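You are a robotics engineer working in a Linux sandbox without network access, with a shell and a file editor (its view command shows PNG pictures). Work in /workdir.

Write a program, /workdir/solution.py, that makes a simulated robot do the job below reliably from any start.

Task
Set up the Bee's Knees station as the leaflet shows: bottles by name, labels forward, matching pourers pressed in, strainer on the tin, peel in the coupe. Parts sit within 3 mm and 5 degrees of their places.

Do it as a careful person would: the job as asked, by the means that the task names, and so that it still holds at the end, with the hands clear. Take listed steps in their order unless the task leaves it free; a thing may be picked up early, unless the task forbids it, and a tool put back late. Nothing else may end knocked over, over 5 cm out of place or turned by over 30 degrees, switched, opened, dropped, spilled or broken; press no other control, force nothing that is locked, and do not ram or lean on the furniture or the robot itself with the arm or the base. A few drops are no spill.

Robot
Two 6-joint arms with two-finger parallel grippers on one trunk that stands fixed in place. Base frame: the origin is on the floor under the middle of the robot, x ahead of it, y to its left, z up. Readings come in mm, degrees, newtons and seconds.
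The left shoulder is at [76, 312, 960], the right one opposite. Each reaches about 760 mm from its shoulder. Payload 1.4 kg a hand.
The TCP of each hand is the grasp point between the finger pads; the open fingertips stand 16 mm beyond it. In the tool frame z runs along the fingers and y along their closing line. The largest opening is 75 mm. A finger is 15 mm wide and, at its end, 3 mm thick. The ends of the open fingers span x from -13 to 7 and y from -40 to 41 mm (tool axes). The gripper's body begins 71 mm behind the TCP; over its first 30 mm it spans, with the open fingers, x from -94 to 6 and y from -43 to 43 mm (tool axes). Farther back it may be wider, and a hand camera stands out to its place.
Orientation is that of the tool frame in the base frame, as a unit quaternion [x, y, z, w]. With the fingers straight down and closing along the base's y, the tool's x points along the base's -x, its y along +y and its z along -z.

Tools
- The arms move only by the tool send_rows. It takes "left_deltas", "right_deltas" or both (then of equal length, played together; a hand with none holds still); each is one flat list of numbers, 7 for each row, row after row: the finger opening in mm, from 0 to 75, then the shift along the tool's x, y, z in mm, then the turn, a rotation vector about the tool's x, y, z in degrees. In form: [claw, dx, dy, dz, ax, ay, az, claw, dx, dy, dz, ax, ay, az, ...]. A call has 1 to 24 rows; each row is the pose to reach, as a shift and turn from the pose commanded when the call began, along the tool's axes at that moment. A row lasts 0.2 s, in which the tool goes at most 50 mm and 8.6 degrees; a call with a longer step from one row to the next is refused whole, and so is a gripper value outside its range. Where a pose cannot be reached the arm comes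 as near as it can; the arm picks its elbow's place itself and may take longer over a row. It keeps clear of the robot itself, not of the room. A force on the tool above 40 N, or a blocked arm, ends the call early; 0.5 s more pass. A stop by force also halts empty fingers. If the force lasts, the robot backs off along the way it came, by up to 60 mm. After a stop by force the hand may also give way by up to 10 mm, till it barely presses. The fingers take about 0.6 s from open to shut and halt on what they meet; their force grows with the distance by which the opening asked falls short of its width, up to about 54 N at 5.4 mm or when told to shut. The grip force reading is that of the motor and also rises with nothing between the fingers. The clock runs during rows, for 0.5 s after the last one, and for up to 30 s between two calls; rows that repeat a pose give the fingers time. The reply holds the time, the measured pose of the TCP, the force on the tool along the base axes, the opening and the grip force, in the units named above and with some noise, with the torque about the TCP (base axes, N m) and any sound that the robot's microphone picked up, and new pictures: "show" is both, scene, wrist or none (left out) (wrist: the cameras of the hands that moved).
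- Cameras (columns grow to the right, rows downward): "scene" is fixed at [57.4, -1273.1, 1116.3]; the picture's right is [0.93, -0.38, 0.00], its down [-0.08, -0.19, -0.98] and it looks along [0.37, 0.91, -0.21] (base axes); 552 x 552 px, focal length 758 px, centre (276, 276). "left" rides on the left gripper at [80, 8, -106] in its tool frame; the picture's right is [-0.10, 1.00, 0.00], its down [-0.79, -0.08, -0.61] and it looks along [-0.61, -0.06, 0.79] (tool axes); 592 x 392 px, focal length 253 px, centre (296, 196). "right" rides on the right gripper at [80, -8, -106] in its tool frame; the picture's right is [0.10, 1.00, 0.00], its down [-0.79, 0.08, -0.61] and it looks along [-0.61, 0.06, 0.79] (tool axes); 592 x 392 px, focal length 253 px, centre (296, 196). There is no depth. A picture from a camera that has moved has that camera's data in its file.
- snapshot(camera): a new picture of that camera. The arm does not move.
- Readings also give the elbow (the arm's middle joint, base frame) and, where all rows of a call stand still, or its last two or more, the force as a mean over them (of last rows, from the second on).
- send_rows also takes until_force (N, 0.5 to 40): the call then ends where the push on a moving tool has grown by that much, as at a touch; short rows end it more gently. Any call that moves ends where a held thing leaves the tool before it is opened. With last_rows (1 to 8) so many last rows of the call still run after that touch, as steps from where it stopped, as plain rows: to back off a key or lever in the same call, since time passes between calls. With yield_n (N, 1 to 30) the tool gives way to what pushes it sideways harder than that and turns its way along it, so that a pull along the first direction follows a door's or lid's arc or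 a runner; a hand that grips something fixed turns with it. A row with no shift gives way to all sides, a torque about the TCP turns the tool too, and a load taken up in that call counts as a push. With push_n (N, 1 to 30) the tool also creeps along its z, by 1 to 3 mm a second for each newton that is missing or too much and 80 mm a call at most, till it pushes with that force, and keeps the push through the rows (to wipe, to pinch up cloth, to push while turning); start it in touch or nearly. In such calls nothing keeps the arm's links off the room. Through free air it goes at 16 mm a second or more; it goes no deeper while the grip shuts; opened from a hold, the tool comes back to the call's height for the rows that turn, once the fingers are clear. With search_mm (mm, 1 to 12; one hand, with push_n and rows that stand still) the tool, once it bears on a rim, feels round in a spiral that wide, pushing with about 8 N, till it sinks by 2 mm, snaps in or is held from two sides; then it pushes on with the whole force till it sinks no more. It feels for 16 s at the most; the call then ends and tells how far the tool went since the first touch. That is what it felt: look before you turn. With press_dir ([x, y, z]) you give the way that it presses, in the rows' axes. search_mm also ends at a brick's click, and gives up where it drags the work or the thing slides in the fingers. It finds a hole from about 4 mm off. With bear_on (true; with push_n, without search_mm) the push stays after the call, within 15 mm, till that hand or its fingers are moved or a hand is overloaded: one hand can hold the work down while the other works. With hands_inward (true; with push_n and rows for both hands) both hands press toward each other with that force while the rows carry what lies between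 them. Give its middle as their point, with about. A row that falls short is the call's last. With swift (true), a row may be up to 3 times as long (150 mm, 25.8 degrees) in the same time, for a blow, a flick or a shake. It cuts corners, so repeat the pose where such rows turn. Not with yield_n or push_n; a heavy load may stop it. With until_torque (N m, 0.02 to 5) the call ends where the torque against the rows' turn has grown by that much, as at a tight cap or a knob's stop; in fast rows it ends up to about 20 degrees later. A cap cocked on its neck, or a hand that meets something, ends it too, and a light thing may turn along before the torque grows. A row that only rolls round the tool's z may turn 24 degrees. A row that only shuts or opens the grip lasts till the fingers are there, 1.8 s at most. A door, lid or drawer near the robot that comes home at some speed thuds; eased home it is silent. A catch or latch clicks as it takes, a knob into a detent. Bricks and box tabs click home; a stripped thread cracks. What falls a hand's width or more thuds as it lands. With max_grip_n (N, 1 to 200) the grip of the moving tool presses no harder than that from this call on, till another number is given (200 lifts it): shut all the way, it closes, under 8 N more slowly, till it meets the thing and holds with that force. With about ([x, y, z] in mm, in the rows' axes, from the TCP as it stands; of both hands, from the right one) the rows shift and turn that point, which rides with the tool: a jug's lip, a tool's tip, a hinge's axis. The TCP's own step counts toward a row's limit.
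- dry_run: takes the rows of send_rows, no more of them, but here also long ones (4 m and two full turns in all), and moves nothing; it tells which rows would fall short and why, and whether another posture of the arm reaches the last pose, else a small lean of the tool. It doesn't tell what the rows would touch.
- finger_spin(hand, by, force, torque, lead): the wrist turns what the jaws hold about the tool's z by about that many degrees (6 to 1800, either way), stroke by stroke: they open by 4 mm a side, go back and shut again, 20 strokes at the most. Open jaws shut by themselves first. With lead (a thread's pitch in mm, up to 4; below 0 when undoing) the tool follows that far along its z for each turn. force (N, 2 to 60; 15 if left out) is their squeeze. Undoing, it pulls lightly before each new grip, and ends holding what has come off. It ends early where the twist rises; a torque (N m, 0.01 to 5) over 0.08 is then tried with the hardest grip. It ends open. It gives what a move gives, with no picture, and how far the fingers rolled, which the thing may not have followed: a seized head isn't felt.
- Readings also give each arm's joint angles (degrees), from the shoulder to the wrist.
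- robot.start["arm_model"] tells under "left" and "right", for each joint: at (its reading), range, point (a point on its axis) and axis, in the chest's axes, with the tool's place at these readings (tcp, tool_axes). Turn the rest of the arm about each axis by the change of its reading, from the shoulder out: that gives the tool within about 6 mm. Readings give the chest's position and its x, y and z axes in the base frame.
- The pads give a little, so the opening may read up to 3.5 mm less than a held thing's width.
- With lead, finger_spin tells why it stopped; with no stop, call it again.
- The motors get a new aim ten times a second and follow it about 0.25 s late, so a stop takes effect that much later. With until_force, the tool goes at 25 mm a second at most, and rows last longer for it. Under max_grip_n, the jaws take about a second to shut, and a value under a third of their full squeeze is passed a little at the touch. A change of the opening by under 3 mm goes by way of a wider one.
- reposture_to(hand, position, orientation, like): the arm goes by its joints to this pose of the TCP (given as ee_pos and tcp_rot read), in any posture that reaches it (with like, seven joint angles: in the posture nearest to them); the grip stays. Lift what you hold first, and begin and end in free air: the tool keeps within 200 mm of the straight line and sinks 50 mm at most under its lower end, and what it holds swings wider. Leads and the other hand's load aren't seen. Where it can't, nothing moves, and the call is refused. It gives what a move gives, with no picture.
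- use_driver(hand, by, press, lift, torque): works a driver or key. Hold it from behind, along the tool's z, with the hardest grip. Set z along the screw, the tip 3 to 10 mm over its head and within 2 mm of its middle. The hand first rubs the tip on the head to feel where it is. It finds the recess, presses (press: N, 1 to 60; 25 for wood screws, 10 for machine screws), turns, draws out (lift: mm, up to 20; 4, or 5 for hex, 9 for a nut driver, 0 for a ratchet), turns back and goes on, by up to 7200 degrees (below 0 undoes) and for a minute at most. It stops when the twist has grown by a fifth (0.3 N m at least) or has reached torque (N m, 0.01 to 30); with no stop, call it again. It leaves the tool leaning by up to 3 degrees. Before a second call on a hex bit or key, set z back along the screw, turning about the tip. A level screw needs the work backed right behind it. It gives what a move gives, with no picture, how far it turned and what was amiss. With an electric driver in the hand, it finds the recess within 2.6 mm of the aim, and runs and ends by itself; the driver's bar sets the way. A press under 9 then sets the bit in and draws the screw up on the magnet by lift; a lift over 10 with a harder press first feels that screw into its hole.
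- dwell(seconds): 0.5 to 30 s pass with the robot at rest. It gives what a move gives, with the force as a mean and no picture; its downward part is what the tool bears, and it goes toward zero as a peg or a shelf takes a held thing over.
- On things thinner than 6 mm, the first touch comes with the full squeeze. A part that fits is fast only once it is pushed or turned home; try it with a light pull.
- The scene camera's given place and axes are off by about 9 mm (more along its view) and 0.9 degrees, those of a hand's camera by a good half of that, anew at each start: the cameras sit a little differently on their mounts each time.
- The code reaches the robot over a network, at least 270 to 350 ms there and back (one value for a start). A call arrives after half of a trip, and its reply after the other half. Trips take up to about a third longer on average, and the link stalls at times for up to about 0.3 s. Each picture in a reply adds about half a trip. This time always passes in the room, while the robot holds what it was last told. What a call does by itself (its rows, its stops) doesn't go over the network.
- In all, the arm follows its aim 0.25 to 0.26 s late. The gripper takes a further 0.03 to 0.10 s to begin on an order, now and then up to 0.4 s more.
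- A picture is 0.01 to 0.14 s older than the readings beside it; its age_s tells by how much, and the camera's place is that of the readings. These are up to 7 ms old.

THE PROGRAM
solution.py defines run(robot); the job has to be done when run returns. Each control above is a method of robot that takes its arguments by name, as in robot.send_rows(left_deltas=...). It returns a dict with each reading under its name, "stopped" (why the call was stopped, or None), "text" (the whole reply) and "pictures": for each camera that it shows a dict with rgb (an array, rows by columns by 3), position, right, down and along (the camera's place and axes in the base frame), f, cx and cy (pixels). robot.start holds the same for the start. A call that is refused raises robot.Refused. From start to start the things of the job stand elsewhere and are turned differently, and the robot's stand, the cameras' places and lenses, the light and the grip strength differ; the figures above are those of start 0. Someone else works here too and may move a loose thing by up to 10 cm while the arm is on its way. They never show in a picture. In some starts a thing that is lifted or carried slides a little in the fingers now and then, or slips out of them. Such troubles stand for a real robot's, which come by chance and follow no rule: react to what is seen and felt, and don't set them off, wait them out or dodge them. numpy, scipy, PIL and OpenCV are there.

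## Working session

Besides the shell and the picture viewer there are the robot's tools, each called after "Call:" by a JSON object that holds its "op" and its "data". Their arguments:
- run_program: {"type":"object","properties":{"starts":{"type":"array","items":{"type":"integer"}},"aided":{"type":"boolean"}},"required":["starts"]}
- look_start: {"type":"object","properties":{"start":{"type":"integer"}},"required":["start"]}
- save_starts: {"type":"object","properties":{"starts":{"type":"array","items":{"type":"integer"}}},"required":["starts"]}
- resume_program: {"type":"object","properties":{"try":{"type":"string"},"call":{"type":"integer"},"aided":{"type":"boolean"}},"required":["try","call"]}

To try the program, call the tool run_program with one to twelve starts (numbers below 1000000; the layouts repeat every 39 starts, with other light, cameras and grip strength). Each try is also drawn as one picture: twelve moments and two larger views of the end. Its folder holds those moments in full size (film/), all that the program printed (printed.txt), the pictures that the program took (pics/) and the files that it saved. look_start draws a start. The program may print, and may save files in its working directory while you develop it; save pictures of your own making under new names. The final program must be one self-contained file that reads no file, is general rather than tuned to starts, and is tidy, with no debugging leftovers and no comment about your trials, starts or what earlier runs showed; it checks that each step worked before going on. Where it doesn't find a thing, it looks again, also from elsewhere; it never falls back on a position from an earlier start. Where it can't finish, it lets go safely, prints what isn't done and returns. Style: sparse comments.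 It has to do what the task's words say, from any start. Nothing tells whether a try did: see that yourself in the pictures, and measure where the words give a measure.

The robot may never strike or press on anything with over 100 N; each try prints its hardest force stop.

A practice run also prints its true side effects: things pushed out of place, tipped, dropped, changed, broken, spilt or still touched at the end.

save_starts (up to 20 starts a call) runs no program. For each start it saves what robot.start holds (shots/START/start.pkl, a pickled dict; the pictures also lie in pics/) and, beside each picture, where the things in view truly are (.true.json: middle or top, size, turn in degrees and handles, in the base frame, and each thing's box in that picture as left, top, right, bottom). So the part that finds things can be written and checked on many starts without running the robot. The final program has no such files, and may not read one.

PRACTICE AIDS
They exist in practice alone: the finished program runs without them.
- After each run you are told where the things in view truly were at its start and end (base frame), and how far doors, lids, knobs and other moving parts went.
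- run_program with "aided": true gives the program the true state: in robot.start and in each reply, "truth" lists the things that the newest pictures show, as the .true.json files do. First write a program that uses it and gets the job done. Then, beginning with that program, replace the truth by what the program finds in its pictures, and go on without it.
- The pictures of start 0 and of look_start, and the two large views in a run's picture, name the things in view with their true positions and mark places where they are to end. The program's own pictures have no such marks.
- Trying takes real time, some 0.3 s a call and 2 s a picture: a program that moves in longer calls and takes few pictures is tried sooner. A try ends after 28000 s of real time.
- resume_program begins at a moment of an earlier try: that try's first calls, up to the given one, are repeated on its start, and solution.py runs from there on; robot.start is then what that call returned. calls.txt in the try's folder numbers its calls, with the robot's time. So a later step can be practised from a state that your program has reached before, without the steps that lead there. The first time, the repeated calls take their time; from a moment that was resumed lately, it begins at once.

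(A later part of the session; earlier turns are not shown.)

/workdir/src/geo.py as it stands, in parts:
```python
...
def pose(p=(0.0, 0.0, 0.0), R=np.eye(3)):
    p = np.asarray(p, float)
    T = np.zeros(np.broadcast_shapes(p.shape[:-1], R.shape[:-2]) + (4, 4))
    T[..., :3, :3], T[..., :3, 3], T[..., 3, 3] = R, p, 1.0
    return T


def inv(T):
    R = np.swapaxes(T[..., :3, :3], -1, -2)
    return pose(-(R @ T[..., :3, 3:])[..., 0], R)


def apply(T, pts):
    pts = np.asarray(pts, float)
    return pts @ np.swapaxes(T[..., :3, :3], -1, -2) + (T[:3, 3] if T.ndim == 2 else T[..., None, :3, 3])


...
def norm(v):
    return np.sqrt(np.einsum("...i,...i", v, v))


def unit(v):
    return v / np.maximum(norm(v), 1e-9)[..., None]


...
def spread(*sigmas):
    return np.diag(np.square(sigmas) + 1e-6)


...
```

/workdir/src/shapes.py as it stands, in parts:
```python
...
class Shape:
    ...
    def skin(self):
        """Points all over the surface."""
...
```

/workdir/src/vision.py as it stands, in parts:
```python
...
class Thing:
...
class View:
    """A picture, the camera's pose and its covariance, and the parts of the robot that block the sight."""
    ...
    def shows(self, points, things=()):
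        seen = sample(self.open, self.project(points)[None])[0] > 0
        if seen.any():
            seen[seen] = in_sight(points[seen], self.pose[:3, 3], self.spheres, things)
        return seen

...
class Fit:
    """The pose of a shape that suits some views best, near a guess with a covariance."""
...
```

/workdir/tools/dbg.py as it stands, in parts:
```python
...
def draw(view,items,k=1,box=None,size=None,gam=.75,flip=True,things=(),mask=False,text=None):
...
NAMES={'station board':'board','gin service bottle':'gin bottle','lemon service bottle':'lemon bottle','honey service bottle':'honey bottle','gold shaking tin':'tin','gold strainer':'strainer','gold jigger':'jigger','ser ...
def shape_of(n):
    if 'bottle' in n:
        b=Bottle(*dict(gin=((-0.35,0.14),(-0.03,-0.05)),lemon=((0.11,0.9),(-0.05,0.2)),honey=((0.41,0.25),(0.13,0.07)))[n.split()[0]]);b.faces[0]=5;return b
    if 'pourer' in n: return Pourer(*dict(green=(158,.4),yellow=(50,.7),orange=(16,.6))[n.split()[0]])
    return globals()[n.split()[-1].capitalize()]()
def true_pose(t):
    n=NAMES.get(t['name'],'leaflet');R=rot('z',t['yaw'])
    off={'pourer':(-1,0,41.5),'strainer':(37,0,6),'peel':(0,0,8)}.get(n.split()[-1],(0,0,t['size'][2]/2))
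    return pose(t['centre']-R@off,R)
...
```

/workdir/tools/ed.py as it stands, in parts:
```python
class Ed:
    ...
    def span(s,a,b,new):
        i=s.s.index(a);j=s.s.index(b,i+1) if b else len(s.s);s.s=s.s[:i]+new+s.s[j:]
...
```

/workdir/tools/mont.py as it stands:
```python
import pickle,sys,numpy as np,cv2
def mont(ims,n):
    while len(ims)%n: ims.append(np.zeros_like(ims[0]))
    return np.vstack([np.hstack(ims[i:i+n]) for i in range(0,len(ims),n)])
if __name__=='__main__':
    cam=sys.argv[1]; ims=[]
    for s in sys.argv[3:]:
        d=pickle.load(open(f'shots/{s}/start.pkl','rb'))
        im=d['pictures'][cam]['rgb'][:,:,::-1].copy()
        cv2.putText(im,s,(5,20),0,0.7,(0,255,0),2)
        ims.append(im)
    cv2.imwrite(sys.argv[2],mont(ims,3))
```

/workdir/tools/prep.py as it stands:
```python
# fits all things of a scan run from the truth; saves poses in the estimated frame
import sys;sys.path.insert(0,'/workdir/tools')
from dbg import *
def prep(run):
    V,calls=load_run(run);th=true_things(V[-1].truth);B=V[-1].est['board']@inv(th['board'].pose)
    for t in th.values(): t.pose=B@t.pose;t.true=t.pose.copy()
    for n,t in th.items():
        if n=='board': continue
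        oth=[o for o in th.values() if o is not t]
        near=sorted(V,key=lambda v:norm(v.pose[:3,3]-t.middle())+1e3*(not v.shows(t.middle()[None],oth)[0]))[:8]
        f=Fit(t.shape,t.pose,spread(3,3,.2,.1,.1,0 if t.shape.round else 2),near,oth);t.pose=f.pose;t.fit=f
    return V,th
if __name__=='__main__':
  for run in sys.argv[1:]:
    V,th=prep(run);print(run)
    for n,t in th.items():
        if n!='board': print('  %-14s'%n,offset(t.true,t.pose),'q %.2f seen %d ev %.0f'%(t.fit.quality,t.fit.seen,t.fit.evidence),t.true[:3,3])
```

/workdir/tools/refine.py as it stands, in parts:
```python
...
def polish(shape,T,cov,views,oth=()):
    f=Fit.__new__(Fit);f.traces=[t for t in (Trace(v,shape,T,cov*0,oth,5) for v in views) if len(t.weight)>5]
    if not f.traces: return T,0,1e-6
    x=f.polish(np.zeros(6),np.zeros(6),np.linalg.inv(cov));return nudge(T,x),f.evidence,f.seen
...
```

```bash
cd /workdir; cat src/find.py; cat tools/build.py tools/st.py tools/nt.sh tools/vw.py tools/trk.py tools/ed.py src/devnote.py tools/simplan.py
```

```text
from watch import *
# ---------------------------------------------------------------- finding things

CELL = 2.5


def outline_votes(views, corner, size, z):
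    """Edges that the views see in a level plane, as complex numbers of twice their normal's angle."""
    votes, count = 0.0, 2.0
    for view in views:
        image, seen = (view.from_above(a, corner - CELL / 4, CELL / 2, 2 * size, z) for a in (view.image, view.open))
        gx, gy = (cv2.Sobel(image, -1, k, 1 - k, scale=1 / 8) for k in (0, 1))
        xx, yy, xy = (cv2.transform(a * b, np.ones((1, 3))) for a, b in ((gx, gx), (gy, gy), (gx, gy)))
        votes += cv2.resize(np.dstack([xx - yy, 2 * xy]) * (seen / (xx + yy + 50))[..., None], size[::-1])
        count += seen[::2, ::2]
    return cv2.GaussianBlur(votes, (0, 0), 0.6) @ (1, 1j) / np.sqrt(count)


def peaks(score, count):
    tops = np.argwhere((score == ndimage.maximum_filter(score, 9)) & (score > 0))
    return [tuple(top) for top in tops[np.argsort(-score[tuple(tops.T)])[:count]]]


def outline_guesses(shape, views, corner, size, level):
    P, _, out = shape.outline
    votes = np.fft.fft2(outline_votes(views, corner, size, level + P[0, 2]))
    yaws = np.arange(0, shape.period, 6) if np.ptp(norm(P)) > 1 else [0]
    scores = []
    for yaw in yaws:
        stamp, cells = np.zeros(votes.shape, complex), np.int32(np.round(P @ rot("z", yaw).T / CELL))
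        np.add.at(stamp, (cells[:, 0], cells[:, 1]), np.exp(2j * (bearing(out) + yaw) * RAD))
        scores.append(np.fft.ifft2(votes * np.fft.fft2(stamp).conj()).real)
    best = np.argmax(scores, 0)
    return [pose([*corner + CELL * np.array(at), level], rot("z", yaws[best[at]])) for at in peaks(np.max(scores, 0), 40)]


def colour_guesses(shape, views, corner, size, level):
    (wanted, full), blur, zs, score = shape.colour, shape.half[1] / 3, level + np.arange(12, 45, 5), 0.0
    for view in views:
        hue, saturation, value = cv2.split(cv2.cvtColor(view.image / 255, cv2.COLOR_RGB2HSV))
        like = np.exp(-((hue - wanted) * full ** 2 / 4.5) ** 4) * (saturation > 0.62 * full) * (value > 0.12)
        blob = (cv2.GaussianBlur(like, (0, 0), blur) - cv2.blur(like, (int(16 * blur),) * 2) - 0.12) * view.open
        score += np.dstack([view.from_above(blob, corner, CELL, size, z) for z in zs])
    return [pose(np.r_[corner + (CELL * i, CELL * j), zs[k]] - shape.spot) for i, j, k in peaks(score - 0.2, 40)]


def tint(view, T, patch, ground, things):
    """The colour of a patch against that of another, as log ratios of red to green and of green to blue."""
    logs = []
    for points in (apply(T, patch), apply(T, ground)):
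        seen = view.shows(points, things)
        if seen.mean() < 0.6:
            return None
        logs.append(np.log(np.median(view.colours(points[seen]), 0) + 5))
    return np.diff(logs[1] - logs[0])


def tumbled(n):
    """Turns that tip a thing evenly every way, as far as onto its side."""
    k, spin = grid(np.arange(n), np.arange(0, 360, 90))
    return rot("z", k * 137.5) @ rot("y", np.arccos(0.97 - 1.2 * k / n) / RAD) @ rot("z", spin)


class Finder(Watch):
    """Finds the things with the hand cameras and keeps track of them."""
    SURE, DOUBT = 0.31, 0.18

    def best_views(self, thing, T, views, count=4):
        skin, others = apply(T, thing.shape.skin()[::2]), self.known(thing)
        worth = np.array([v.shows(skin, others).mean() ** 2 / norm(v.pose[:3, 3] - skin.mean(0)) for v in views])
        return [views[i] for i in np.argsort(-worth)[:count] if worth[i] > 0.2 * worth.max()]

    def vacant(self, thing, T):
        core = apply(T, [thing.shape.middle, (0, 0, 6)] if thing.shape.outline else [thing.shape.spot])
        return self.over_table(core).all() and self.gaps(core, 0.0, self.known(thing), TABLE).min() > 2

    def trials(self, thing, guess, views):
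        """Fits from a guess, for the ways in which the thing may be turned there."""
        shape, others = thing.shape, self.known(thing)
        if shape.outline:
            turn = 0 if shape.round else 12 if isinstance(shape, Bottle) else 4
            for yaw in (0, 30, 60) if isinstance(shape, Bottle) else (0,):
                yield Fit(shape, guess @ pose(R=rot("z", yaw)), spread(3, 3, 0.7, 0.3, 0.3, turn), views, others)
            return
        spot, shifts = pose(shape.spot), RNG.normal(size=(150, 6)) * (2, 2, 3, 0, 0, 0)
        ways = [(rot("z", np.arange(0, shape.period, 30)), (1.5, 1.5, 15), 2)]
        ways += [(tumbled(70), (12, 12, 12), 6)] if isinstance(shape, Pourer) else []
        for turns, sigmas, count in ways:
            poses = guess @ spot @ pose(R=turns) @ inv(spot)
            traces = ([Trace(view, shape, T, np.zeros((6, 6)), (), 14) for view in views[:3]] for T in poses)
            scores = [np.max(sum(t.agreement(shifts, 1.5) for t in group if len(t.weight))) for group in traces]
            for T in poses[np.argsort(scores)[::-1][:count]]:
                L = lever(T[:3, 3] - apply(T, shape.spot))
                cov = L @ spread(2.5, 2.5, 4, *sigmas) @ L.T
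                fit = Fit(shape, Fit(shape, T, cov, views, others).pose, cov, views, others)
                yield fit
                if fit.quality > 0.42 and fit.completeness() > 0.2:
                    return

    def close_views(self, arm, thing, T, count, reach=170, steep=0.5):
        """Views of a thing at T from different sides."""
        points, views = apply(T, thing.shape.skin()[::2]), []

        def dislike(toward, q):
            used = unit(np.array([view.pose[:3, 3] for view in views] + [-1e4 * UP]) - points.mean(0))
            return 3 * np.maximum(steep - toward[:, 2], 0) - distance.cdist(toward, used).min(1).clip(0, 0.9)

        for _ in range(count):
            views.append(self.register(arm, self.look_at(arm, points, reach, dislike, [thing])))
        return views

    def nearest_arm(self, point):
        arm = self.arms[int(point[1] < 0)]
        self.park(self.other(arm))
        return arm

    def search(self, thing, views, centre, reach, level=TABLE, count=1):
        """Fits of a thing that stands at a level within reach of a centre. Doubtful ones get a closer look."""
        area = centre[:2] - reach, np.int32(np.multiply(reach, 2 / CELL))
        guesses = (outline_guesses if thing.shape.outline else colour_guesses)(thing.shape, views, *area, level)
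        fits = []
        for guess in [T for T in guesses if self.vacant(thing, T)][:count + 4]:
            if len(fits) == count or any(norm(offset(guess, f.pose)[:3]) < 45 for f in fits):
                continue
            for again in (False, True):
                fit = max(self.trials(thing, guess, self.best_views(thing, guess, views)), key=lambda f: f.evidence)
                note("  search", thing.name, fit.pose[:3, 3], yaw_of(fit.pose), lean_of(fit.pose), "q", fit.quality, fit.completeness(), fit.evidence, fit.seen, len(fit.traces))
                if fit.quality > self.SURE and fit.completeness() > self.DOUBT and len(fit.traces) > 2:
                    fits.append(fit)
                    break
                if again or fit.quality + fit.completeness() < 2.2 * self.DOUBT:
                    break
                views += self.close_views(self.nearest_arm(guess[:3, 3]), thing, fit.pose, 3)
        return fits

    def find_leaflet(self, views):
        leaflet = self.things["leaflet"]
        guesses = self.board.pose @ pose(np.column_stack(grid(np.arange(-120, 121, 60), 230, 0)))
        fits = [Fit(leaflet.shape, T, spread(15, 25, 0.5, 0.2, 0.2, 4), views, [self.board]) for T in guesses]
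        fit = max(fits, key=lambda f: f.evidence)
        note("  leaflet", [(round(f.evidence), round(f.quality, 2)) for f in fits])
        if fit.quality < 0.4:
            raise Trouble("the leaflet is not to be seen")
        leaflet.pose = fit.pose

    def read_label(self, thing, views):
        """Weighs which face of a bottle bears its label, and turns the bottle's frame to suit."""
        shape, others = thing.shape, self.known(thing)
        band, paper = (np.column_stack(grid(np.arange(-14, 15, 4), -shape.FACE, z)) for z in ((59, 62, 66, 70), (34, 40, 46, 52)))
        for k, view in itertools.product(range(4), views):
            T = thing.pose @ TURNS[9 * k]
            if unit(apply(inv(T), view.pose[:3, 3]) - band.mean(0))[1] < -0.25:
                seen = tint(view, T, band, paper, others)
                if seen is not None:
                    shape.faces[k] += np.clip((norm(seen) - norm(seen - shape.ink)) / norm(shape.ink) * 2 + 0.4, -1, 2)
        k = shape.faces.argmax()
        thing.pose, shape.faces = thing.pose @ TURNS[9 * k], np.roll(shape.faces, -k).clip(-3, 4)

    def seek_label(self, arm, thing):
        """Looks at more faces of a bottle till the label is seen or only one face is left for it."""
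        for _ in range(4):
            faces = thing.shape.faces
            normals = -(thing.pose @ TURNS[::9])[faces > -1.5, :3, 1]
            note("  faces", faces)
            if faces[0] > 2 or len(normals) < 2:
                return
            shot = self.look_at(arm, apply(thing.pose, ring(26, 52)[0]), 200,
                                lambda toward, q: -6 * (toward @ normals.T).clip(0.2, 0.6).sum(1), [thing])
            self.read_label(thing, [self.register(arm, shot)])

    def name_bottles(self, bottles, fits, views):
        liquid, table = np.vstack([ring(8, z, 8)[0] for z in (10, 25, 40)]), ring(55, 0)[0]
        misfit = np.zeros((len(fits), len(bottles)))
        for row, fit in zip(misfit, fits):
            tints = [t for t in (tint(trace.view, fit.pose, liquid, table, self.known()) for trace in fit.traces) if t is not None]
            row += [norm(np.mean(tints, 0) - b.shape.liquid) if tints else 0.1 for b in bottles]
        note("  bottles", misfit.round(2).tolist())
        for i, j in zip(*linear_sum_assignment(misfit)):
            bottles[j].pose = fits[i].pose
        for bottle in bottles:
            if bottle.pose is not None:
                self.read_label(bottle, views)

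    def find(self, things, views, *where):
        bottles = [t for t in things if isinstance(t.shape, Bottle)]
        for thing in things:
            if thing not in bottles:
                thing.pose = next((fit.pose for fit in self.search(thing, views, *where)), None)
        if bottles:
            for bottle in bottles:
                bottle.shape.faces[:] = 0
            self.name_bottles(bottles, self.search(bottles[0], views, *where, count=len(bottles)), views)

    def missing(self):
        return [thing for thing in self.things.values() if thing.pose is None]

    def survey(self):
        """Looks over the table on both sides of the board till nothing is missing."""
        views, frame = [], self.things["leaflet"].pose
        for _ in range(3):
            for arm in self.arms[::-1]:
                cells = grid(-np.arange(150, 460, 60) * SIDE[arm.hand], np.arange(-360, 61, 60), (10, 150))
                cells = apply(frame, np.column_stack(cells))
                views = views[-20:] + self.scan(arm, cells[self.gaps(cells, 0.0, self.known(), 0.0) > 15], 7)
            self.find(self.missing(), views, apply(frame, (0, -170, 0)), (320, 600))
            if not self.missing():
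                self.floor = TABLE
                return
        raise Trouble(f"the {self.missing()[0].name} is not to be found")
# build.py final | build.py dev [extra.py ...]
import sys,re,os
mods=[m for m in 'geo shapes vision body arm scene watch find handle station'.split() if os.path.exists(f'/workdir/src/{m}.py')]
final=sys.argv[1]=='final';out=[]
for m in mods:
    s=open(f'/workdir/src/{m}.py').read()
    s=re.sub(r'^from (%s) import \*\n'%'|'.join(mods),'',s,flags=re.M)
    if final: s=re.sub(r'^(from devnote import \*| *note\(.*)\n','',s,flags=re.M)
    out.append(s.strip('\n'))
s='\n\n\n'.join(out)+'\n'
if not final:
    s='import os,sys;os.environ["OPENBLAS_NUM_THREADS"]="1";sys.path.insert(0,"/workdir/src")\n'+s.replace('def run(robot)','def main(robot)')+open('/workdir/src/dev.py').read()
    for f in sys.argv[2:]: s+='\n'+open(f).read()
open('/workdir/solution.py','w').write(s);compile(s,'solution.py','exec');print(len(s.split('\n')),'lines')
import os,sys;os.environ["OPENBLAS_NUM_THREADS"]="1";sys.path.insert(0,'/workdir/tools')
from dbg import *
from station import *
import devnote
def state(run,n):
    class U(pickle.Unpickler):
        def persistent_load(s,k): return None if k=='robot' else globals()[k]
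    return U(open(f'/workdir/runs/{run}/state{n}.pkl','rb')).load()[0]
def verbose(): devnote.OUT[0]=sys.stdout
#!/bin/bash
# nt.sh run from-pattern nlines [extra exclusion]
sed -n "/$2/,\$p" /workdir/runs/$1/notes.txt | grep -v "route \(left\|right\) 24\|board 0.0${4:+\\|$4}" | sed -e 's/  */ /g; s/\[ /[/g; s/ \]/]/g; s/ push 0.0//; s/-0\. /0 /g; s/ 0\. / 0 /g' | cut -c1-200 | head -${3:-80}
# vw.py run thing|- scale n...   (scale 0: crop round the thing)
import sys;sys.path.insert(0,'/workdir/tools')
from dbg import *
run,name,k=sys.argv[1],sys.argv[2],float(sys.argv[3]);V,calls=load_run(run);ims=[]
for a in sys.argv[4:]:
    n,*m=map(int,a.split(':'));v=[v for v in V if v.n>=n][0];e=[u for u in V if u.n>=(m or [n])[0]][0].est
    items=[(shape_of(t),e[t]) for w in name.split(',') for t in e if w in t]
    ims.append(draw(v,items,k=k,text=str(v.n)) if k else draw(v,items,box='auto',size=400,text=str(v.n)))
cv2.imwrite('/workdir/v/a.png',mont(ims,min(len(ims),2 if k>.8 else 3 if k else 4)))
# trk.py run thing from to : estimate (at each picture) against truth
import sys;sys.path.insert(0,'/workdir/tools')
from dbg import *
run,name,a,b=sys.argv[1:];D,calls=pickle.load(open(f'/workdir/runs/{run}/log.pkl','rb'));D.sort(key=lambda d:d['n'])
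key=[k for k,v in NAMES.items() if name in v][0];name=NAMES[key];s=shape_of(name)
for d in D:
    t=d['truth'].get(key)
    if t and int(a)<=d['n']<=int(b) and t['n']==d['n'] and name in d['est']:
        B=d['est']['board']@inv(true_pose(d['truth']['station board']));U=B@true_pose(t);T=d['est'][name]
        print(d['n'],d['hand'][0],'H'*(name in d['held']),t['centre'],'tilt',t['tilt'],'err',(apply(T,s.middle)-apply(U,s.middle)).round(1),0 if s.round else round(wrap(yaw_of(T)-yaw_of(U),s.period),1),'lean',round(lean_of(T),1))
class Ed:
    def __init__(s,m): s.f=m if '/' in m else f'/workdir/src/{m}.py';s.s=open(s.f).read()
    def __enter__(s): return s
    def __call__(s,a,b):
        assert s.s.count(a)==1,(s.s.count(a),a)
        s.s=s.s.replace(a,b)
    def span(s,a,b,new):
        i=s.s.index(a);j=s.s.index(b,i+1) if b else len(s.s);s.s=s.s[:i]+new+s.s[j:]
    def __exit__(s,t,*a):
        if t is None: open(s.f,'w').write(s.s)
import numpy as _np
_np.set_printoptions(suppress=True,linewidth=200,precision=1)
FORCE={}
OUT=[None]
def note(*a):
    if OUT[0]: print(*[round(float(x),2) if isinstance(x,(float,_np.floating)) else x for x in a],file=OUT[0],flush=True)
# offline: plan every transfer of each layout from the truth
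import sys,json;sys.path.insert(0,'/workdir/tools')
from dbg import *
from scene import *
class R: pass
def layout(s):
    th={}
    for c in ['scene','left','right']:
        for t in json.load(open(f'/workdir/shots/{s}/pics/000_{c}.true.json'))['things']:
            n=NAMES.get(t['name']) or ('leaflet' if t['name']=='station leaflet' else None)
            if n: th[n]=Thing(n,shape_of(n),true_pose(t))
    if 'leaflet' not in th: th['leaflet']=Thing('leaflet',Leaflet(),th['board'].pose@pose([0,225,0]))
    if 'holder' not in th: th['holder']=Thing('holder',Holder(),raised(th['green pourer'].pose,-6) if 'green pourer' in th else None)
    if 'peel' in th: th['dish']=Thing('dish',Dish(),pose([*th['peel'].pose[:2,3],TABLE]))
    return th
def goals(th):
    B=th['board'].pose;g={}
    for n,x in zip(('gin','lemon','honey'),Board.COLUMNS): g[n+' bottle']=(B@pose([x,56,10]))[None]
    for n,x in zip(('green','yellow','orange'),Board.COLUMNS): g[n+' pourer']=(B@pose([x,56,162]))[None]
    g['tin']=B@pose([-95,-50,10])@TURNS;g['strainer']=(B@pose([-95,-50,120],rot('z',180)))[None]
    g['jigger']=B@pose([0,-50,10])@TURNS;g['coupe']=B@pose([95,-50,10])@TURNS;g['peel']=B@pose([95,-50,82])@TURNS[::18]
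    return g
if __name__=='__main__':
  for s in map(int,sys.argv[1:]):
    r=R();r.start=pickle.load(open(f'/workdir/shots/{s}/start.pkl','rb'));cal=Calibration();th=layout(s)
    sc=Scene([Arm(r,h,cal) for h in SIDE],th.values());sc.floor=TABLE;sc.free_spots(th['board']);o=[];t0=time.time()
    for n,g in goals(th).items():
        if n not in th: continue
        w=n[:2]+n.split()[-1][0]*(' ' in n)+':'
        for k in range(5):
            try: arm,(G,op,wd),P,fin,ch=sc.next_move(th[n],g,0)
            except Trouble as e: w+='FAIL';break
            w+=arm.hand[0].upper()+'%d'%round(180-lean_of(G));th[n].pose=P
            if fin: break
        o.append(w)
    print(s,round(time.time()-t0),' '.join(o),flush=True)
```

```bash
cd /workdir; cat tools/dbg.py; tools/nt.sh 027_start0 "CHECKPOINT 1186" 80 'step'; ls runs/027_start0 | head -100 | tr '\n' ' '
```

```text
import sys,pickle,time
sys.path.insert(0,'/workdir/src');sys.path.insert(0,'/workdir/tools')
from body import *
from mont import mont
np.set_printoptions(suppress=True,linewidth=200,precision=2)
def meas(r,h): return pose(r[h+'_ee_pos'],Rot.from_quat(r[h+'_tcp_rot']).as_matrix())
def draw(view,items,k=1,box=None,size=None,gam=.75,flip=True,things=(),mask=False,text=None):
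    "items: (shape,T)"
    if box=='auto':
        s,T=items[0];uv=view.project(apply(T,np.stack(grid(*zip(*s.bounds)),1)));c=(uv.min(0)+uv.max(0))/2;h=min((uv.max(0)-uv.min(0)).max()/2+3,260)
        box=(c[0]-h,c[1]-h);k=size/2/h;W=H=size
    else: box=(0,0);W,H=int(592*k),int(392*k)
    M=np.array([[k,0,-k*box[0]],[0,k,-k*box[1]]],float)
    if flip: M=-M+[[0,0,W-1],[0,0,H-1]]
    src=(255*(view.rgb[:,:,::-1]/255.)**gam).astype(np.uint8)
    if mask: src[...,2][view.open==0]|=64
    im=cv2.warpAffine(src,M,(W,H),flags=cv2.INTER_CUBIC)
    for s,T in items:
        t=Trace(view,s,T,np.zeros((6,6)),[o for o in things if o.shape is not s],4)
        if not len(t.weight): continue
        at,tr=t.match(np.zeros(6),.5)
        for u,w in zip(t.uv,tr/t.weight):
            p=np.int32(np.round(M@np.r_[u,1]))
            cv2.rectangle(im,tuple(p),tuple(p+(k>1.6)),(0,255,0) if w>.3 else (0,0,255),-1)
    if text: cv2.putText(im,text,(3,12),0,.4,(255,0,255),1)
    return im
def own_hulls(mount,w):
    f=FINGER_HULL+(0,w/2,0)
    return [apply(inv(mount),h) for h in (f,f*(1,-1,1),PALM_HULL)]
NOS=np.zeros((0,4))
NAMES={'station board':'board','gin service bottle':'gin bottle','lemon service bottle':'lemon bottle','honey service bottle':'honey bottle','gold shaking tin':'tin','gold strainer':'strainer','gold jigger':'jigger','service coupe':'coupe','lemon peel curl':'peel','green pourer':'green pourer','yellow pourer':'yellow pourer','orange pourer':'orange pourer','pourer holder':'holder','peel dish':'dish','station leaflet':'leaflet'}
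def shape_of(n):
    if 'bottle' in n:
        b=Bottle(*dict(gin=((-0.35,0.14),(-0.03,-0.05)),lemon=((0.11,0.9),(-0.05,0.2)),honey=((0.41,0.25),(0.13,0.07)))[n.split()[0]]);b.faces[0]=5;return b
    if 'pourer' in n: return Pourer(*dict(green=(158,.4),yellow=(50,.7),orange=(16,.6))[n.split()[0]])
    return globals()[n.split()[-1].capitalize()]()
def true_pose(t):
    n=NAMES.get(t['name'],'leaflet');R=rot('z',t['yaw'])
    off={'pourer':(-1,0,41.5),'strainer':(37,0,6),'peel':(0,0,8)}.get(n.split()[-1],(0,0,t['size'][2]/2))
    return pose(t['centre']-R@off,R)
def load_views(run):
    V,tr=pickle.load(open(f'v/views_{run}.pkl','rb'))
    for v in V: v.image=cv2.GaussianBlur(v.rgb.astype(np.float32),(0,0),.6)
    th={}
    for t in tr:
        n=NAMES.get(t['name']) or ('leaflet' if 'leaflet' in t['name'] and abs(t['centre'][1])<300 else None)
        if n: th[n]=Thing(n,shape_of(n),true_pose(t))
    return V,th

def load_run(run):
    "views and true things of a dev run"
    D,calls=pickle.load(open(f'/workdir/runs/{run}/log.pkl','rb'));V=[]
    for d in sorted(D,key=lambda d:d['n']):
        v=View.__new__(View);v.__dict__.update(d);v.rgb=cv2.imread(f'/workdir/runs/{run}/view{d["n"]}.png')[:,:,::-1].copy()
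        v.open=np.unpackbits(d['open']).reshape(392,592);v.image=cv2.GaussianBlur(v.rgb.astype(np.float32),(0,0),.6)
        if 'f' not in d:
            import glob,json
            j=json.load(open(sorted(f for f in glob.glob(f'/workdir/runs/{run}/pics/*_{v.hand}.json'))[0]));j=j.get('camera',j)
            v.f,v.centre=j['f'],np.array([j['cx'],j['cy']])-.5
        V.append(v)
    return V,calls
def true_things(truth):
    return {NAMES[k]:Thing(NAMES[k],shape_of(NAMES[k]),true_pose(t)) for k,t in truth.items() if k in NAMES}
CHECKPOINT 1186 peel
1196 look right board 23.6 0.7 1.38 [0.7 -0.1 0.6 0 -0.1 -0.]
 refit peel 229.0 0.41 0.4 [-1.5 -0.4 3.1 0 0 -1.5]
 refit peel 229.0 0.4 0.39 [-0.1 0 0.1 0 0 -0.1]
 in place? peel [9.3 350. 74.8 0 0. -22.6]
 plan peel cost 0.96 0.36 0.6
MOVE peel right [3.1 0 20.4] 160.0 to [429.5 -134.2 819.9] -89.45 True
 refit peel 70.0 0.49 0.43 [-0.2 1.6 0.1 0 0 -0.3]
 refit peel 70.0 0.43 0.27 [-0.3 0.7 -0.3 0 0. -0.5]
 gripped 15.0 16
 refit peel 44.0 0.33 0.19 [-0.3 0.1 0.5 -0.1 0 -0.4]
1225 look left board 70.3 0.66 1.22 [0.3 0.4 0.2 0 0 0.1]
1229 look left board 19.0 0.76 0.21 [0.1 0 0. 0 0 0.]
1232 look left board 22.4 0.46 0.61 [0. -0.3 0.2 0 0 0.]
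1234 look right board 45.8 0.7 0.83 [0 0.3 0 0 0. 0.]
 refit coupe 287.0 0.35 0.27 [0.3 0.1 0.1 0 -0.1 -0.]
 pin coupe 79.5 0.31 [0 -0.1 -0.1 0 0 -0.]
 pin coupe 61.0 0.39 [-0.2 0.2 0 0 0 -0.]
 pin coupe 71.0 0.39 [-0.1 -0.2 0.1 0 0 -0.]
 pin coupe 76.0 0.35 [0.1 0 0.1 0 0. -0.]
 refit peel 59.0 0.16 0.06 [0.1 2.1 -1.4 0.3 -0.1 0.1]
CRASH [('run', 1923), ('resume', 1918), ('after_resume', 1919), ('carry_on', 1849), ('bring', 1899), ('bring', 1838), ('put', 1776), ('observe', 1731)] Trouble('the peel is not where it was')
END 1234
calls.txt film film.png joints.pkl log.pkl notes.txt pics printed.txt solution.py state1009.pkl state1097.pkl state1186.pkl state1234.pkl state543.pkl state631.pkl state708.pkl state798.pkl state883.pkl view1001.png view1004.png view1009.png view1014.png view1019.png view1024.png view1027.png view1031.png view1039.png view1047.png view1056.png view1063.png view1065.png view1087.png view1092.png view1097.png view1102.png view1108.png view1113.png view1116.png view1120.png view1130.png view1141.png view1147.png view1153.png view1155.png view1178.png view1181.png view1186.png view1191.png view1196.png view1199.png view1202.png view1206.png view1218.png view1225.png view1229.png view1232.png view1234.png view546.png view550.png view554.png view557.png view561.png view569.png view578.png view582.png view585.png view587.png view622.png view627.png view631.png view635.png view638.png view641.png view645.png view649.png view658.png view665.png view668.png view672.png view674.png view698.png view702.png view708.png view711.png view715.png view718.png view721.png view725.png view733.png view741.png view745.png view748.png view750.png view791.png view795.png view798.png view802.png view805.png view809.png view813.png 
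```

```bash
cd /workdir; python tools/vw.py 027_start0 peel 0 1186 1191 1196 1199 1202 1206 1218 1225 1229 1232 1234 && cp v/a.png v/b.png; python tools/vw.py 027_start0 coupe 0 1097 1108 1113 1141 1147 1225 1229 1234; python tools/trk.py 027_start0 peel 1180 1300
```

```text
1181 r  [420.0, -489.0, 752.0] tilt 176 err [-0.6  0.8 -2. ] 1.3 lean 0.4
1186 r  [420.0, -489.0, 752.0] tilt 176 err [-0.6  0.8 -2. ] 1.3 lean 0.4
1191 r  [420.0, -489.0, 752.0] tilt 176 err [-0.6  0.8 -2. ] 1.3 lean 0.4
1196 r  [420.0, -489.0, 752.0] tilt 176 err [-0.6  0.8 -2. ] 1.3 lean 0.4
1199 r  [420.0, -489.0, 752.0] tilt 176 err [-0.6  0.8 -2. ] 1.3 lean 0.4
1202 r  [420.0, -489.0, 752.0] tilt 176 err [-2.2  0.4  1.1] -0.4 lean 0.0
1206 r  [420.0, -489.0, 752.0] tilt 176 err [-2.4  2.   1.2] -0.7 lean 0.0
1218 r H [419.0, -489.0, 821.0] tilt 179 err [-2.6  2.   1.1] -1.3 lean 0.3
1225 l H [430.0, -138.0, 834.0] tilt 179 err [ 1.4 -1.   3.2] -1.3 lean 0.2
1229 l H [430.0, -138.0, 834.0] tilt 179 err [ 1.4 -1.   3.2] -1.3 lean 0.2
1232 l H [430.0, -138.0, 833.0] tilt 179 err [ 1.4 -1.   4.2] -1.3 lean 0.2
1234 r H [430.0, -138.0, 833.0] tilt 179 err [ 0.8 -0.9  3.4] -1.2 lean 0.2
```

View /workdir/v/b.png

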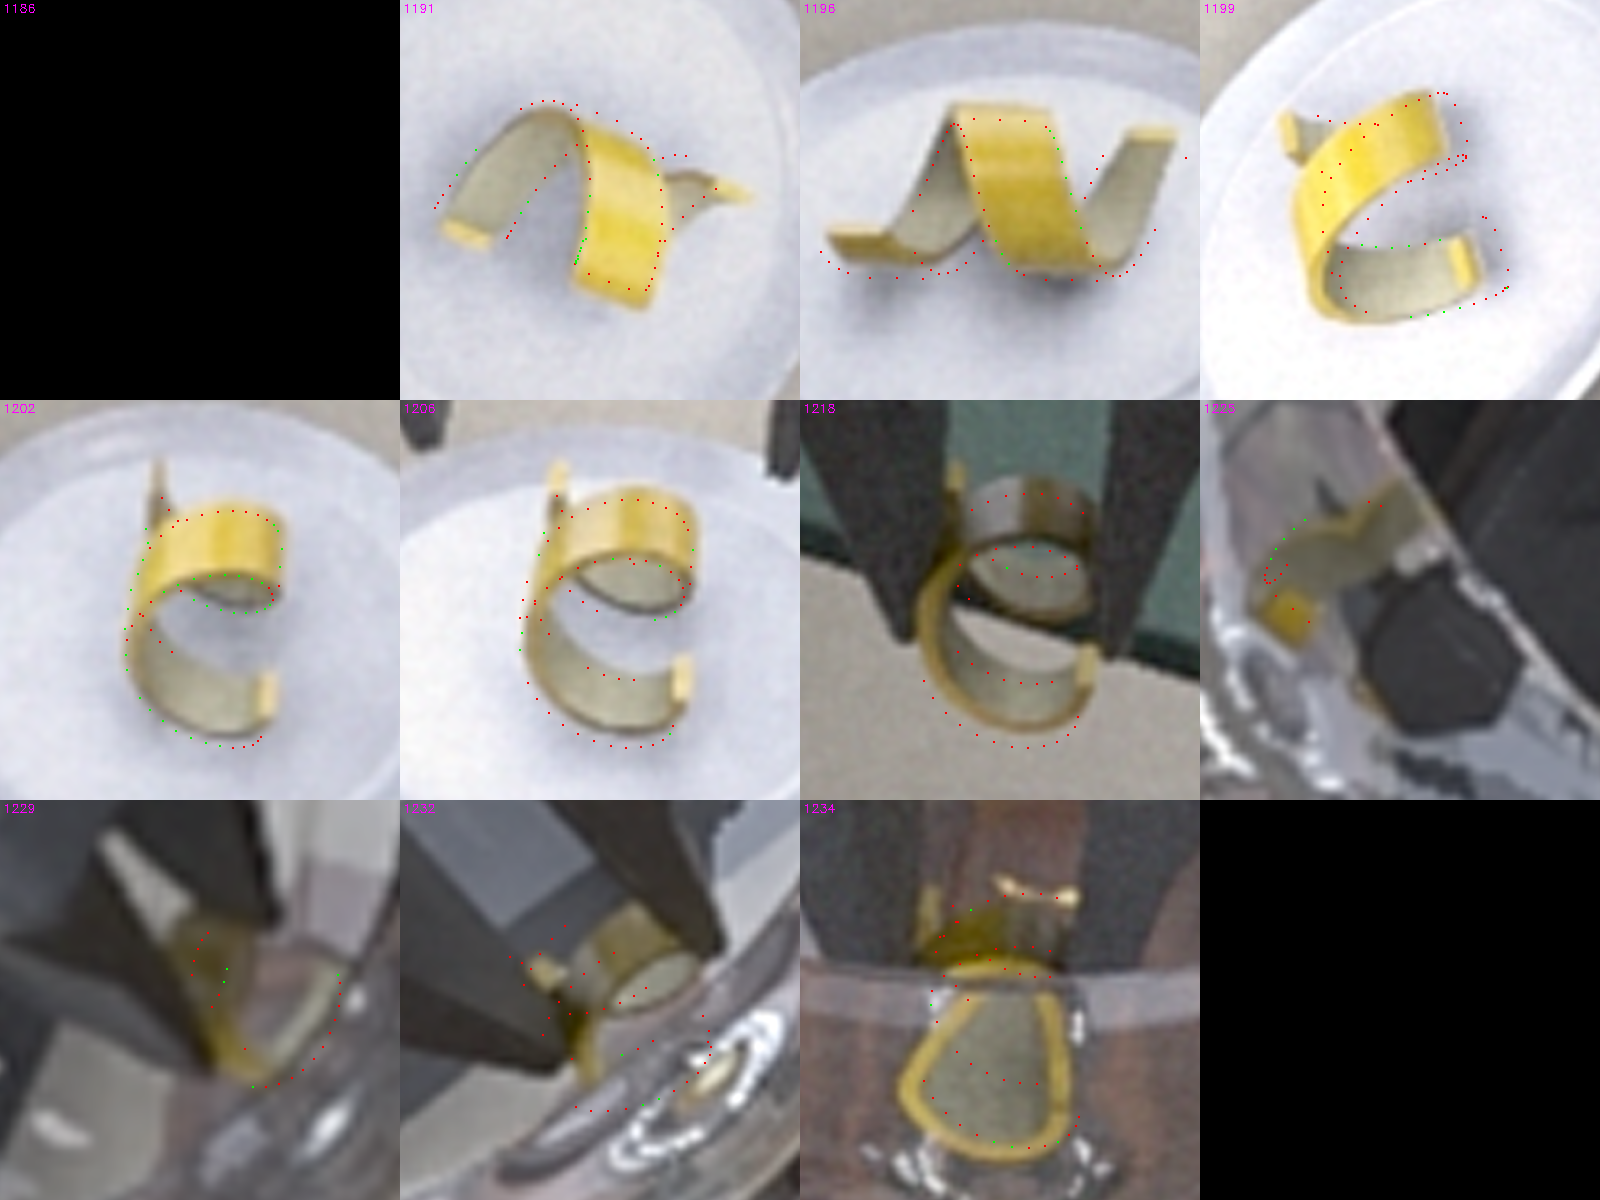

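View /workdir/v/a.png

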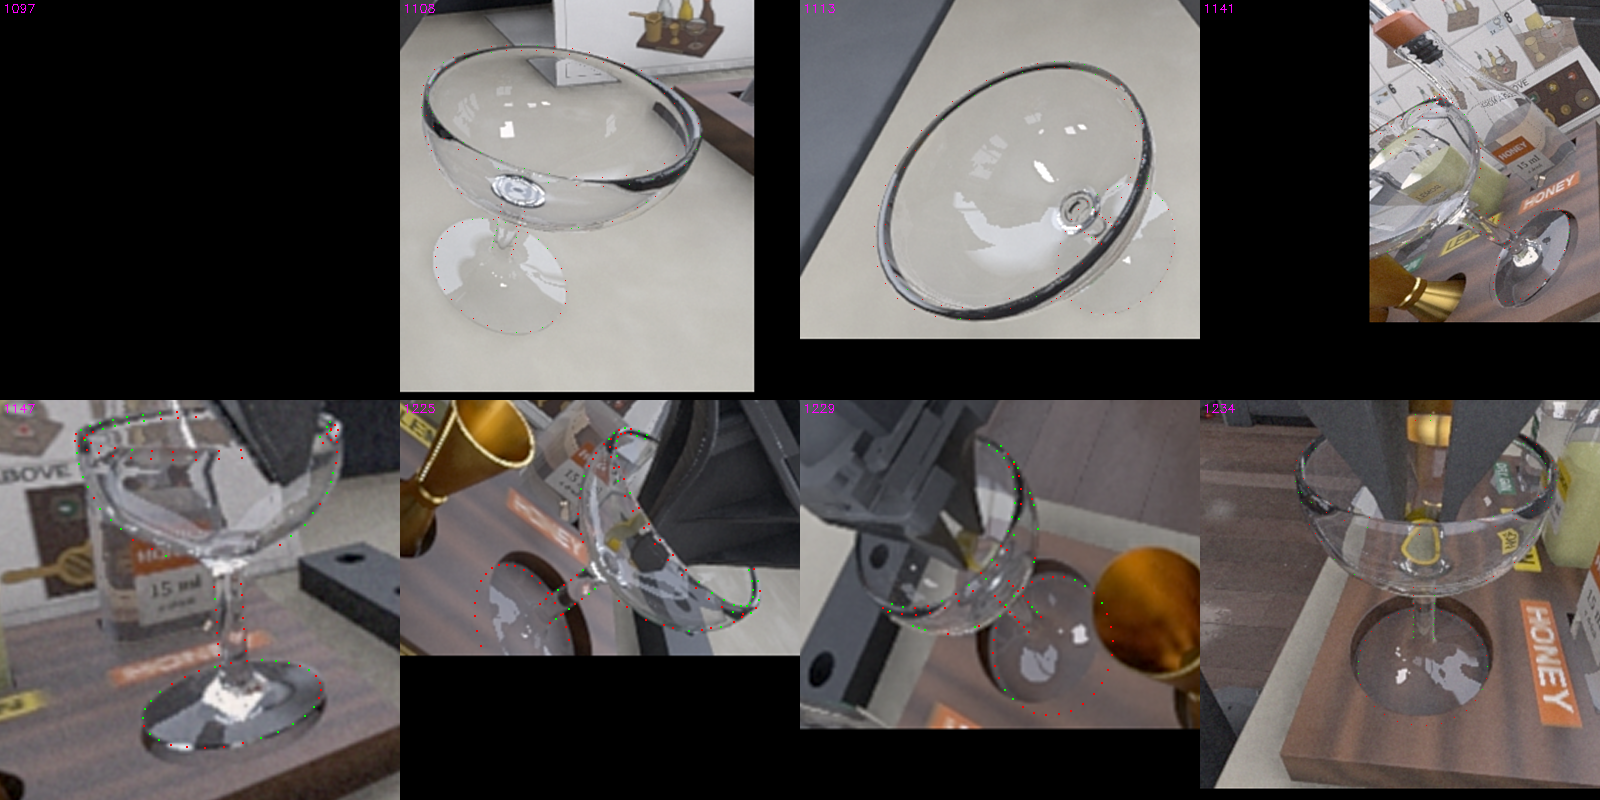

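```bash
cd /workdir; cat tools/refine.py; python - <<'E'
import json,glob
for s in range(39):
    o={}
    for c in ['scene','left','right']:
        try: j=json.load(open(f'/workdir/shots/{s}/pics/000_{c}.true.json'))
        except Exception as e: continue
        for t in j['things']:
            if 'peel curl' in t['name']: o=t
    print(s,o.get('centre'),o.get('size'),o.get('yaw'),o.get('tilt'),end=' | ')
print(); print(j.keys()); print(o)
E
cat start0/pics/000_scene.json | head -50; ls start0 start0/pics
```

```text
import sys;sys.path.insert(0,'/workdir/tools')
from prep import *
def polish(shape,T,cov,views,oth=()):
    f=Fit.__new__(Fit);f.traces=[t for t in (Trace(v,shape,T,cov*0,oth,5) for v in views) if len(t.weight)>5]
    if not f.traces: return T,0,1e-6
    x=f.polish(np.zeros(6),np.zeros(6),np.linalg.inv(cov));return nudge(T,x),f.evidence,f.seen
def search(setp,p,steps,cases,cov,rounds=4):
    "cases: [shape,T,views]"
    p=np.array(p,float);steps=np.array(steps,float)
    def ev(p,keep=False):
        setp(*p);r=[polish(c[0],c[1],cov,c[2]) for c in cases]
        if keep:
            for c,x in zip(cases,r): c[1]=x[0]
        return sum(x[1] for x in r)/sum(x[2] for x in r)
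    for k in range(rounds):
        e=ev(p,True);e=ev(p)
        if k==0: print('start %.3f'%e)
        for i in range(len(p)):
            d=np.eye(len(p))[i]*steps[i];a,b=ev(p-d),ev(p+d);c=a+b-2*e
            s=np.clip((a-b)/(2*c),-1.5,1.5) if c<0 else np.sign(b-a)*1.5
            e2=ev(p+s*d);e,s=max((e,0),(e2,s),(a,-1),(b,1));p=p+s*d
        print('%.3f'%e,p,flush=True);steps*=.8
    setp(*p);return p
def gather(runs,keys,nv=3,far=330):
    C={k:[] for k in keys}
    for r in runs:
        V,th=prep('010_start%d'%r)
        for n,t in th.items():
            for k in keys:
                if k in n and t.fit.quality>(.05 if k=='peel' else .36):
                    oth=[o for o in th.values() if o is not t];sk=apply(t.pose,t.shape.skin())
                    vs=sorted([v for v in V if norm(v.pose[:3,3]-t.middle())<far and v.shows(sk,oth).mean()>.85],key=lambda v:norm(v.pose[:3,3]-t.middle()))[:nv]
                    if len(vs)>1: C[k].append([t.shape,t.pose,vs])
    return C
0 [420.0, -489.0, 752.0] [31.0, 16.0, 16.0] -67.0 176 | 1 [535.0, -548.0, 752.0] [31.0, 16.0, 16.0] -84.0 176 | 2 [493.0, -437.0, 752.0] [31.0, 16.0, 16.0] -89.0 176 | 3 [325.0, -447.0, 752.0] [31.0, 16.0, 16.0] -63.0 176 | 4 [431.0, -433.0, 752.0] [31.0, 16.0, 16.0] -76.0 176 | 5 [403.0, -511.0, 752.0] [31.0, 16.0, 16.0] -71.0 176 | 6 [436.0, -430.0, 752.0] [31.0, 16.0, 16.0] -75.0 176 | 7 [447.0, -446.0, 752.0] [31.0, 16.0, 16.0] -73.0 176 | 8 [304.0, -481.0, 752.0] [31.0, 16.0, 16.0] -75.0 176 | 9 [384.0, -482.0, 752.0] [31.0, 16.0, 16.0] -79.0 176 | 10 [323.0, -465.0, 752.0] [31.0, 16.0, 16.0] -54.0 176 | 11 [429.0, -484.0, 752.0] [31.0, 16.0, 16.0] -93.0 176 | 12 [481.0, -475.0, 752.0] [31.0, 16.0, 16.0] -76.0 176 | 13 [458.0, -518.0, 752.0] [31.0, 16.0, 16.0] -69.0 176 | 14 [391.0, -509.0,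 752.0] [31.0, 16.0, 16.0] -81.0 176 | 15 [449.0, -423.0, 752.0] [31.0, 16.0, 16.0] -41.0 176 | 16 [402.0, -467.0, 752.0] [31.0, 16.0, 16.0] -71.0 176 | 17 [428.0, -330.0, 752.0] [31.0, 16.0, 16.0] -48.0 176 | 18 [501.0, -336.0, 752.0] [31.0, 16.0, 16.0] -77.0 176 | 19 None None None None | 20 [540.0, -518.0, 752.0] [31.0, 16.0, 16.0] -101.0 176 | 21 [472.0, -554.0, 752.0] [31.0, 16.0, 16.0] -41.0 176 | 22 [297.0, -375.0, 752.0] [31.0, 16.0, 16.0] -73.0 176 | 23 None None None None | 24 [471.0, -537.0, 752.0] [31.0, 16.0, 16.0] -81.0 176 | 25 [417.0, -420.0, 752.0] [31.0, 16.0, 16.0] -87.0 176 | 26 [391.0, -464.0, 752.0] [31.0, 16.0, 16.0] -62.0 176 | 27 None None None None | 28 [404.0, -452.0, 752.0] [31.0, 16.0, 16.0] -69.0 176 | 29 [259.0, -413.0, 752.0] [31.0, 16.0, 16.0] -58.0 176 | 30 [405.0, -510.0, 752.0] [31.0, 16.0, 16.0] -68.0 176 | 31 [499.0, -433.0, 752.0] [31.0, 16.0, 16.0] -57.0 176 | 32 [379.0, -505.0, 752.0] [31.0, 16.0, 16.0] -58.0 176 | 33 [281.0, -466.0, 752.0] [31.0, 16.0, 16.0] -44.0 176 | 34 [371.0, -429.0, 752.0] [31.0, 16.0, 16.0] -64.0 176 | 35 [393.0, -517.0, 752.0] [31.0, 16.0, 16.0] -105.0 176 | 36 [427.0, -429.0, 752.0] [31.0, 16.0, 16.0] -58.0 176 | 37 [407.0, -477.0, 752.0] [31.0, 16.0, 16.0] -93.0 176 | 38 [514.0, -469.0, 752.0] [31.0, 16.0, 16.0] -44.0 176 | 
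dict_keys(['time_s', 'things'])
{'name': 'lemon peel curl', 'centre': [514.0, -469.0, 752.0], 'size': [31.0, 16.0, 16.0], 'yaw': -44.0, 'tilt': 176, 'foot_top_z': [743.0, 761.0], 'box': [64, 195, 81, 213]}
{"position": [57.4, -1273.1, 1116.3], "right": [0.9267, -0.3758, 0.0], "down": [-0.0772, -0.1904, -0.9787], "along": [0.3678, 0.9069, -0.2054], "f": 758.3, "cx": 276.0, "cy": 276.0, "age_s": 0.09}start0:
pics

start0/pics:
000_left.json
000_left.png
000_right.json
000_right.png
000_scene.json
000_scene.png
```

```bash
cd /workdir; ls runs | tr '\n' ' '; cat runs/027_start0/printed.txt | tail -3; cat > tools/cases.py <<'E'
import sys;sys.path.insert(0,'/workdir/tools')
import os;os.environ["OPENBLAS_NUM_THREADS"]="1"
from refine import *
def cases(runs,key,far=270,nv=4,held=False,minq=.25,shape=None):
    out=[]
    for run in runs:
        D,_=pickle.load(open(f'/workdir/runs/{run}/log.pkl','rb'));D.sort(key=lambda d:d['n'])
        for tk,name in NAMES.items():
            if key not in name or (key=='tin' and name!='tin'): continue
            groups={}
            for i,d in enumerate(D):
                t=d['truth'].get(tk)
                if t and t['n']==d['n'] and name in d['est'] and (held or name not in d['held']):
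                    groups.setdefault((tuple(t['centre']),t['yaw'],t['tilt']),[]).append(d)
            for g,ds in groups.items():
                s=shape or shape_of(name);T=ds[-1]['est'][name];mid=apply(T,s.middle);sk=apply(T,s.skin())
                vs=[]
                for d in sorted([d for d in ds if norm(d['pose'][:3,3]-mid)<far],key=lambda d:norm(d['pose'][:3,3]-mid)):
                    v=one_view(run,d);oth=[Thing(k,shape_of(k),P) for k,P in d['est'].items() if k!=name and k!='board']
                    if v.shows(sk,oth).mean()>.6 and all(norm(unit(v.pose[:3,3]-mid)-unit(u.pose[:3,3]-mid))>.3 for u in vs): vs.append(v);last=oth
                    if len(vs)==nv: break
                if len(vs)>1:
                    f=max((Fit(s,T,spread(2,2,2,1,1,0 if s.round else 4),vs,last) for _ in range(2)),key=lambda f:f.evidence)
                    if f.quality>minq: out.append([s,f.pose,vs,last,(run,name,g,ds[-1]['est']['board']@inv(true_pose(ds[-1]['truth']['station board'])),ds[-1]['truth'][tk])])
    return out
def show(C,size=400,cols=4,n=12,f='a'):
    ims=[draw(v,[(c[0],c[1] if not 1 else polish(c[0],c[1],spread(1,1,1,.01,.01,.01),[nocov(v)])[0])],box='auto',size=size,text=str(v.n),things=c[3]) for c in C for v in c[2]][:n]
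    cv2.imwrite(f'/workdir/v/{f}.png',mont(ims,cols))
def nocov(v):
    import copy;u=copy.copy(v);u.cov=v.cov*0;return u
E
python - <<'E'
import sys;sys.path.insert(0,'/workdir/tools')
from ed import Ed
with Ed('/workdir/tools/dbg.py') as e:
    e.span("def load_run","def true_things",'''def one_view(run,d):
    v=View.__new__(View);v.__dict__.update(d);v.rgb=cv2.imread(f'/workdir/runs/{run}/view{d["n"]}.png')[:,:,::-1].copy()
    v.open=np.unpackbits(d['open']).reshape(392,592);v.image=cv2.GaussianBlur(v.rgb.astype(np.float32),(0,0),.6)
    if 'f' not in d:
        import glob,json
        j=json.load(open(sorted(f for f in glob.glob(f'/workdir/runs/{run}/pics/*_{v.hand}.json'))[0]));j=j.get('camera',j)
        v.f,v.centre=j['f'],np.array([j['cx'],j['cy']])-.5
    return v
def load_run(run,a=0,b=1e9):
    "views and true things of a dev run"
    D,calls=pickle.load(open(f'/workdir/runs/{run}/log.pkl','rb'))
    return [one_view(run,d) for d in sorted(D,key=lambda d:d['n']) if a<=d['n']<=b],calls
''')
with Ed('/workdir/tools/refine.py') as e:
    e("polish(c[0],c[1],cov,c[2])","polish(c[0],c[1],cov,c[2],c[3] if len(c)>3 else ())")
E
cat > /tmp/r.py <<'E'
import sys;sys.path.insert(0,'/workdir/tools')
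from cases import *
R=['023_start0','025_start0','027_start0']
for k in ('peel','pourer','coupe','tin','bottle','jigger','strainer'):
    C=cases(R,k);print(k,len(C),[len(c[2]) for c in C])
C=cases(R,'pourer');show(C[::2],n=16)
E
time python /tmp/r.py
```

```text
002_start1 004_start26 005_start0 005_start25 005_start4 005_start8 006_start36 006_start5 007_start0 008_start10 008_start5 009_start10 010_start12 010_start15 010_start18 010_start19 010_start21 010_start22 010_start30 010_start31 010_start5 010_start9 011_start9 012_start0 013_start0 014_start0 015_start10 015_start16 015_start19 015_start21 015_start26 015_start9 016_start19 016_start9 017_start0 017_start18 018_start0 019_start0 020_start0 020_start5 021_start0 022_start0 023_start0 024_start0 025_start0 026_start0 027_start0 <run_path>.Trouble: the peel is not where it was

real 717 cpu 46 calls 1234 pics 107
peel 1 [4]
pourer 10 [4, 3, 4, 4, 4, 4, 4, 3, 4, 4]
coupe 3 [3, 4, 4]
tin 2 [4, 4]
bottle 15 [3, 4, 3, 3, 2, 4, 3, 4, 4, 3, 4, 4, 4, 2, 4]
jigger 3 [2, 4, 3]
strainer 4 [2, 4, 4, 3]
real	0m16.654s
user	0m16.244s
sys	0m0.340s
```

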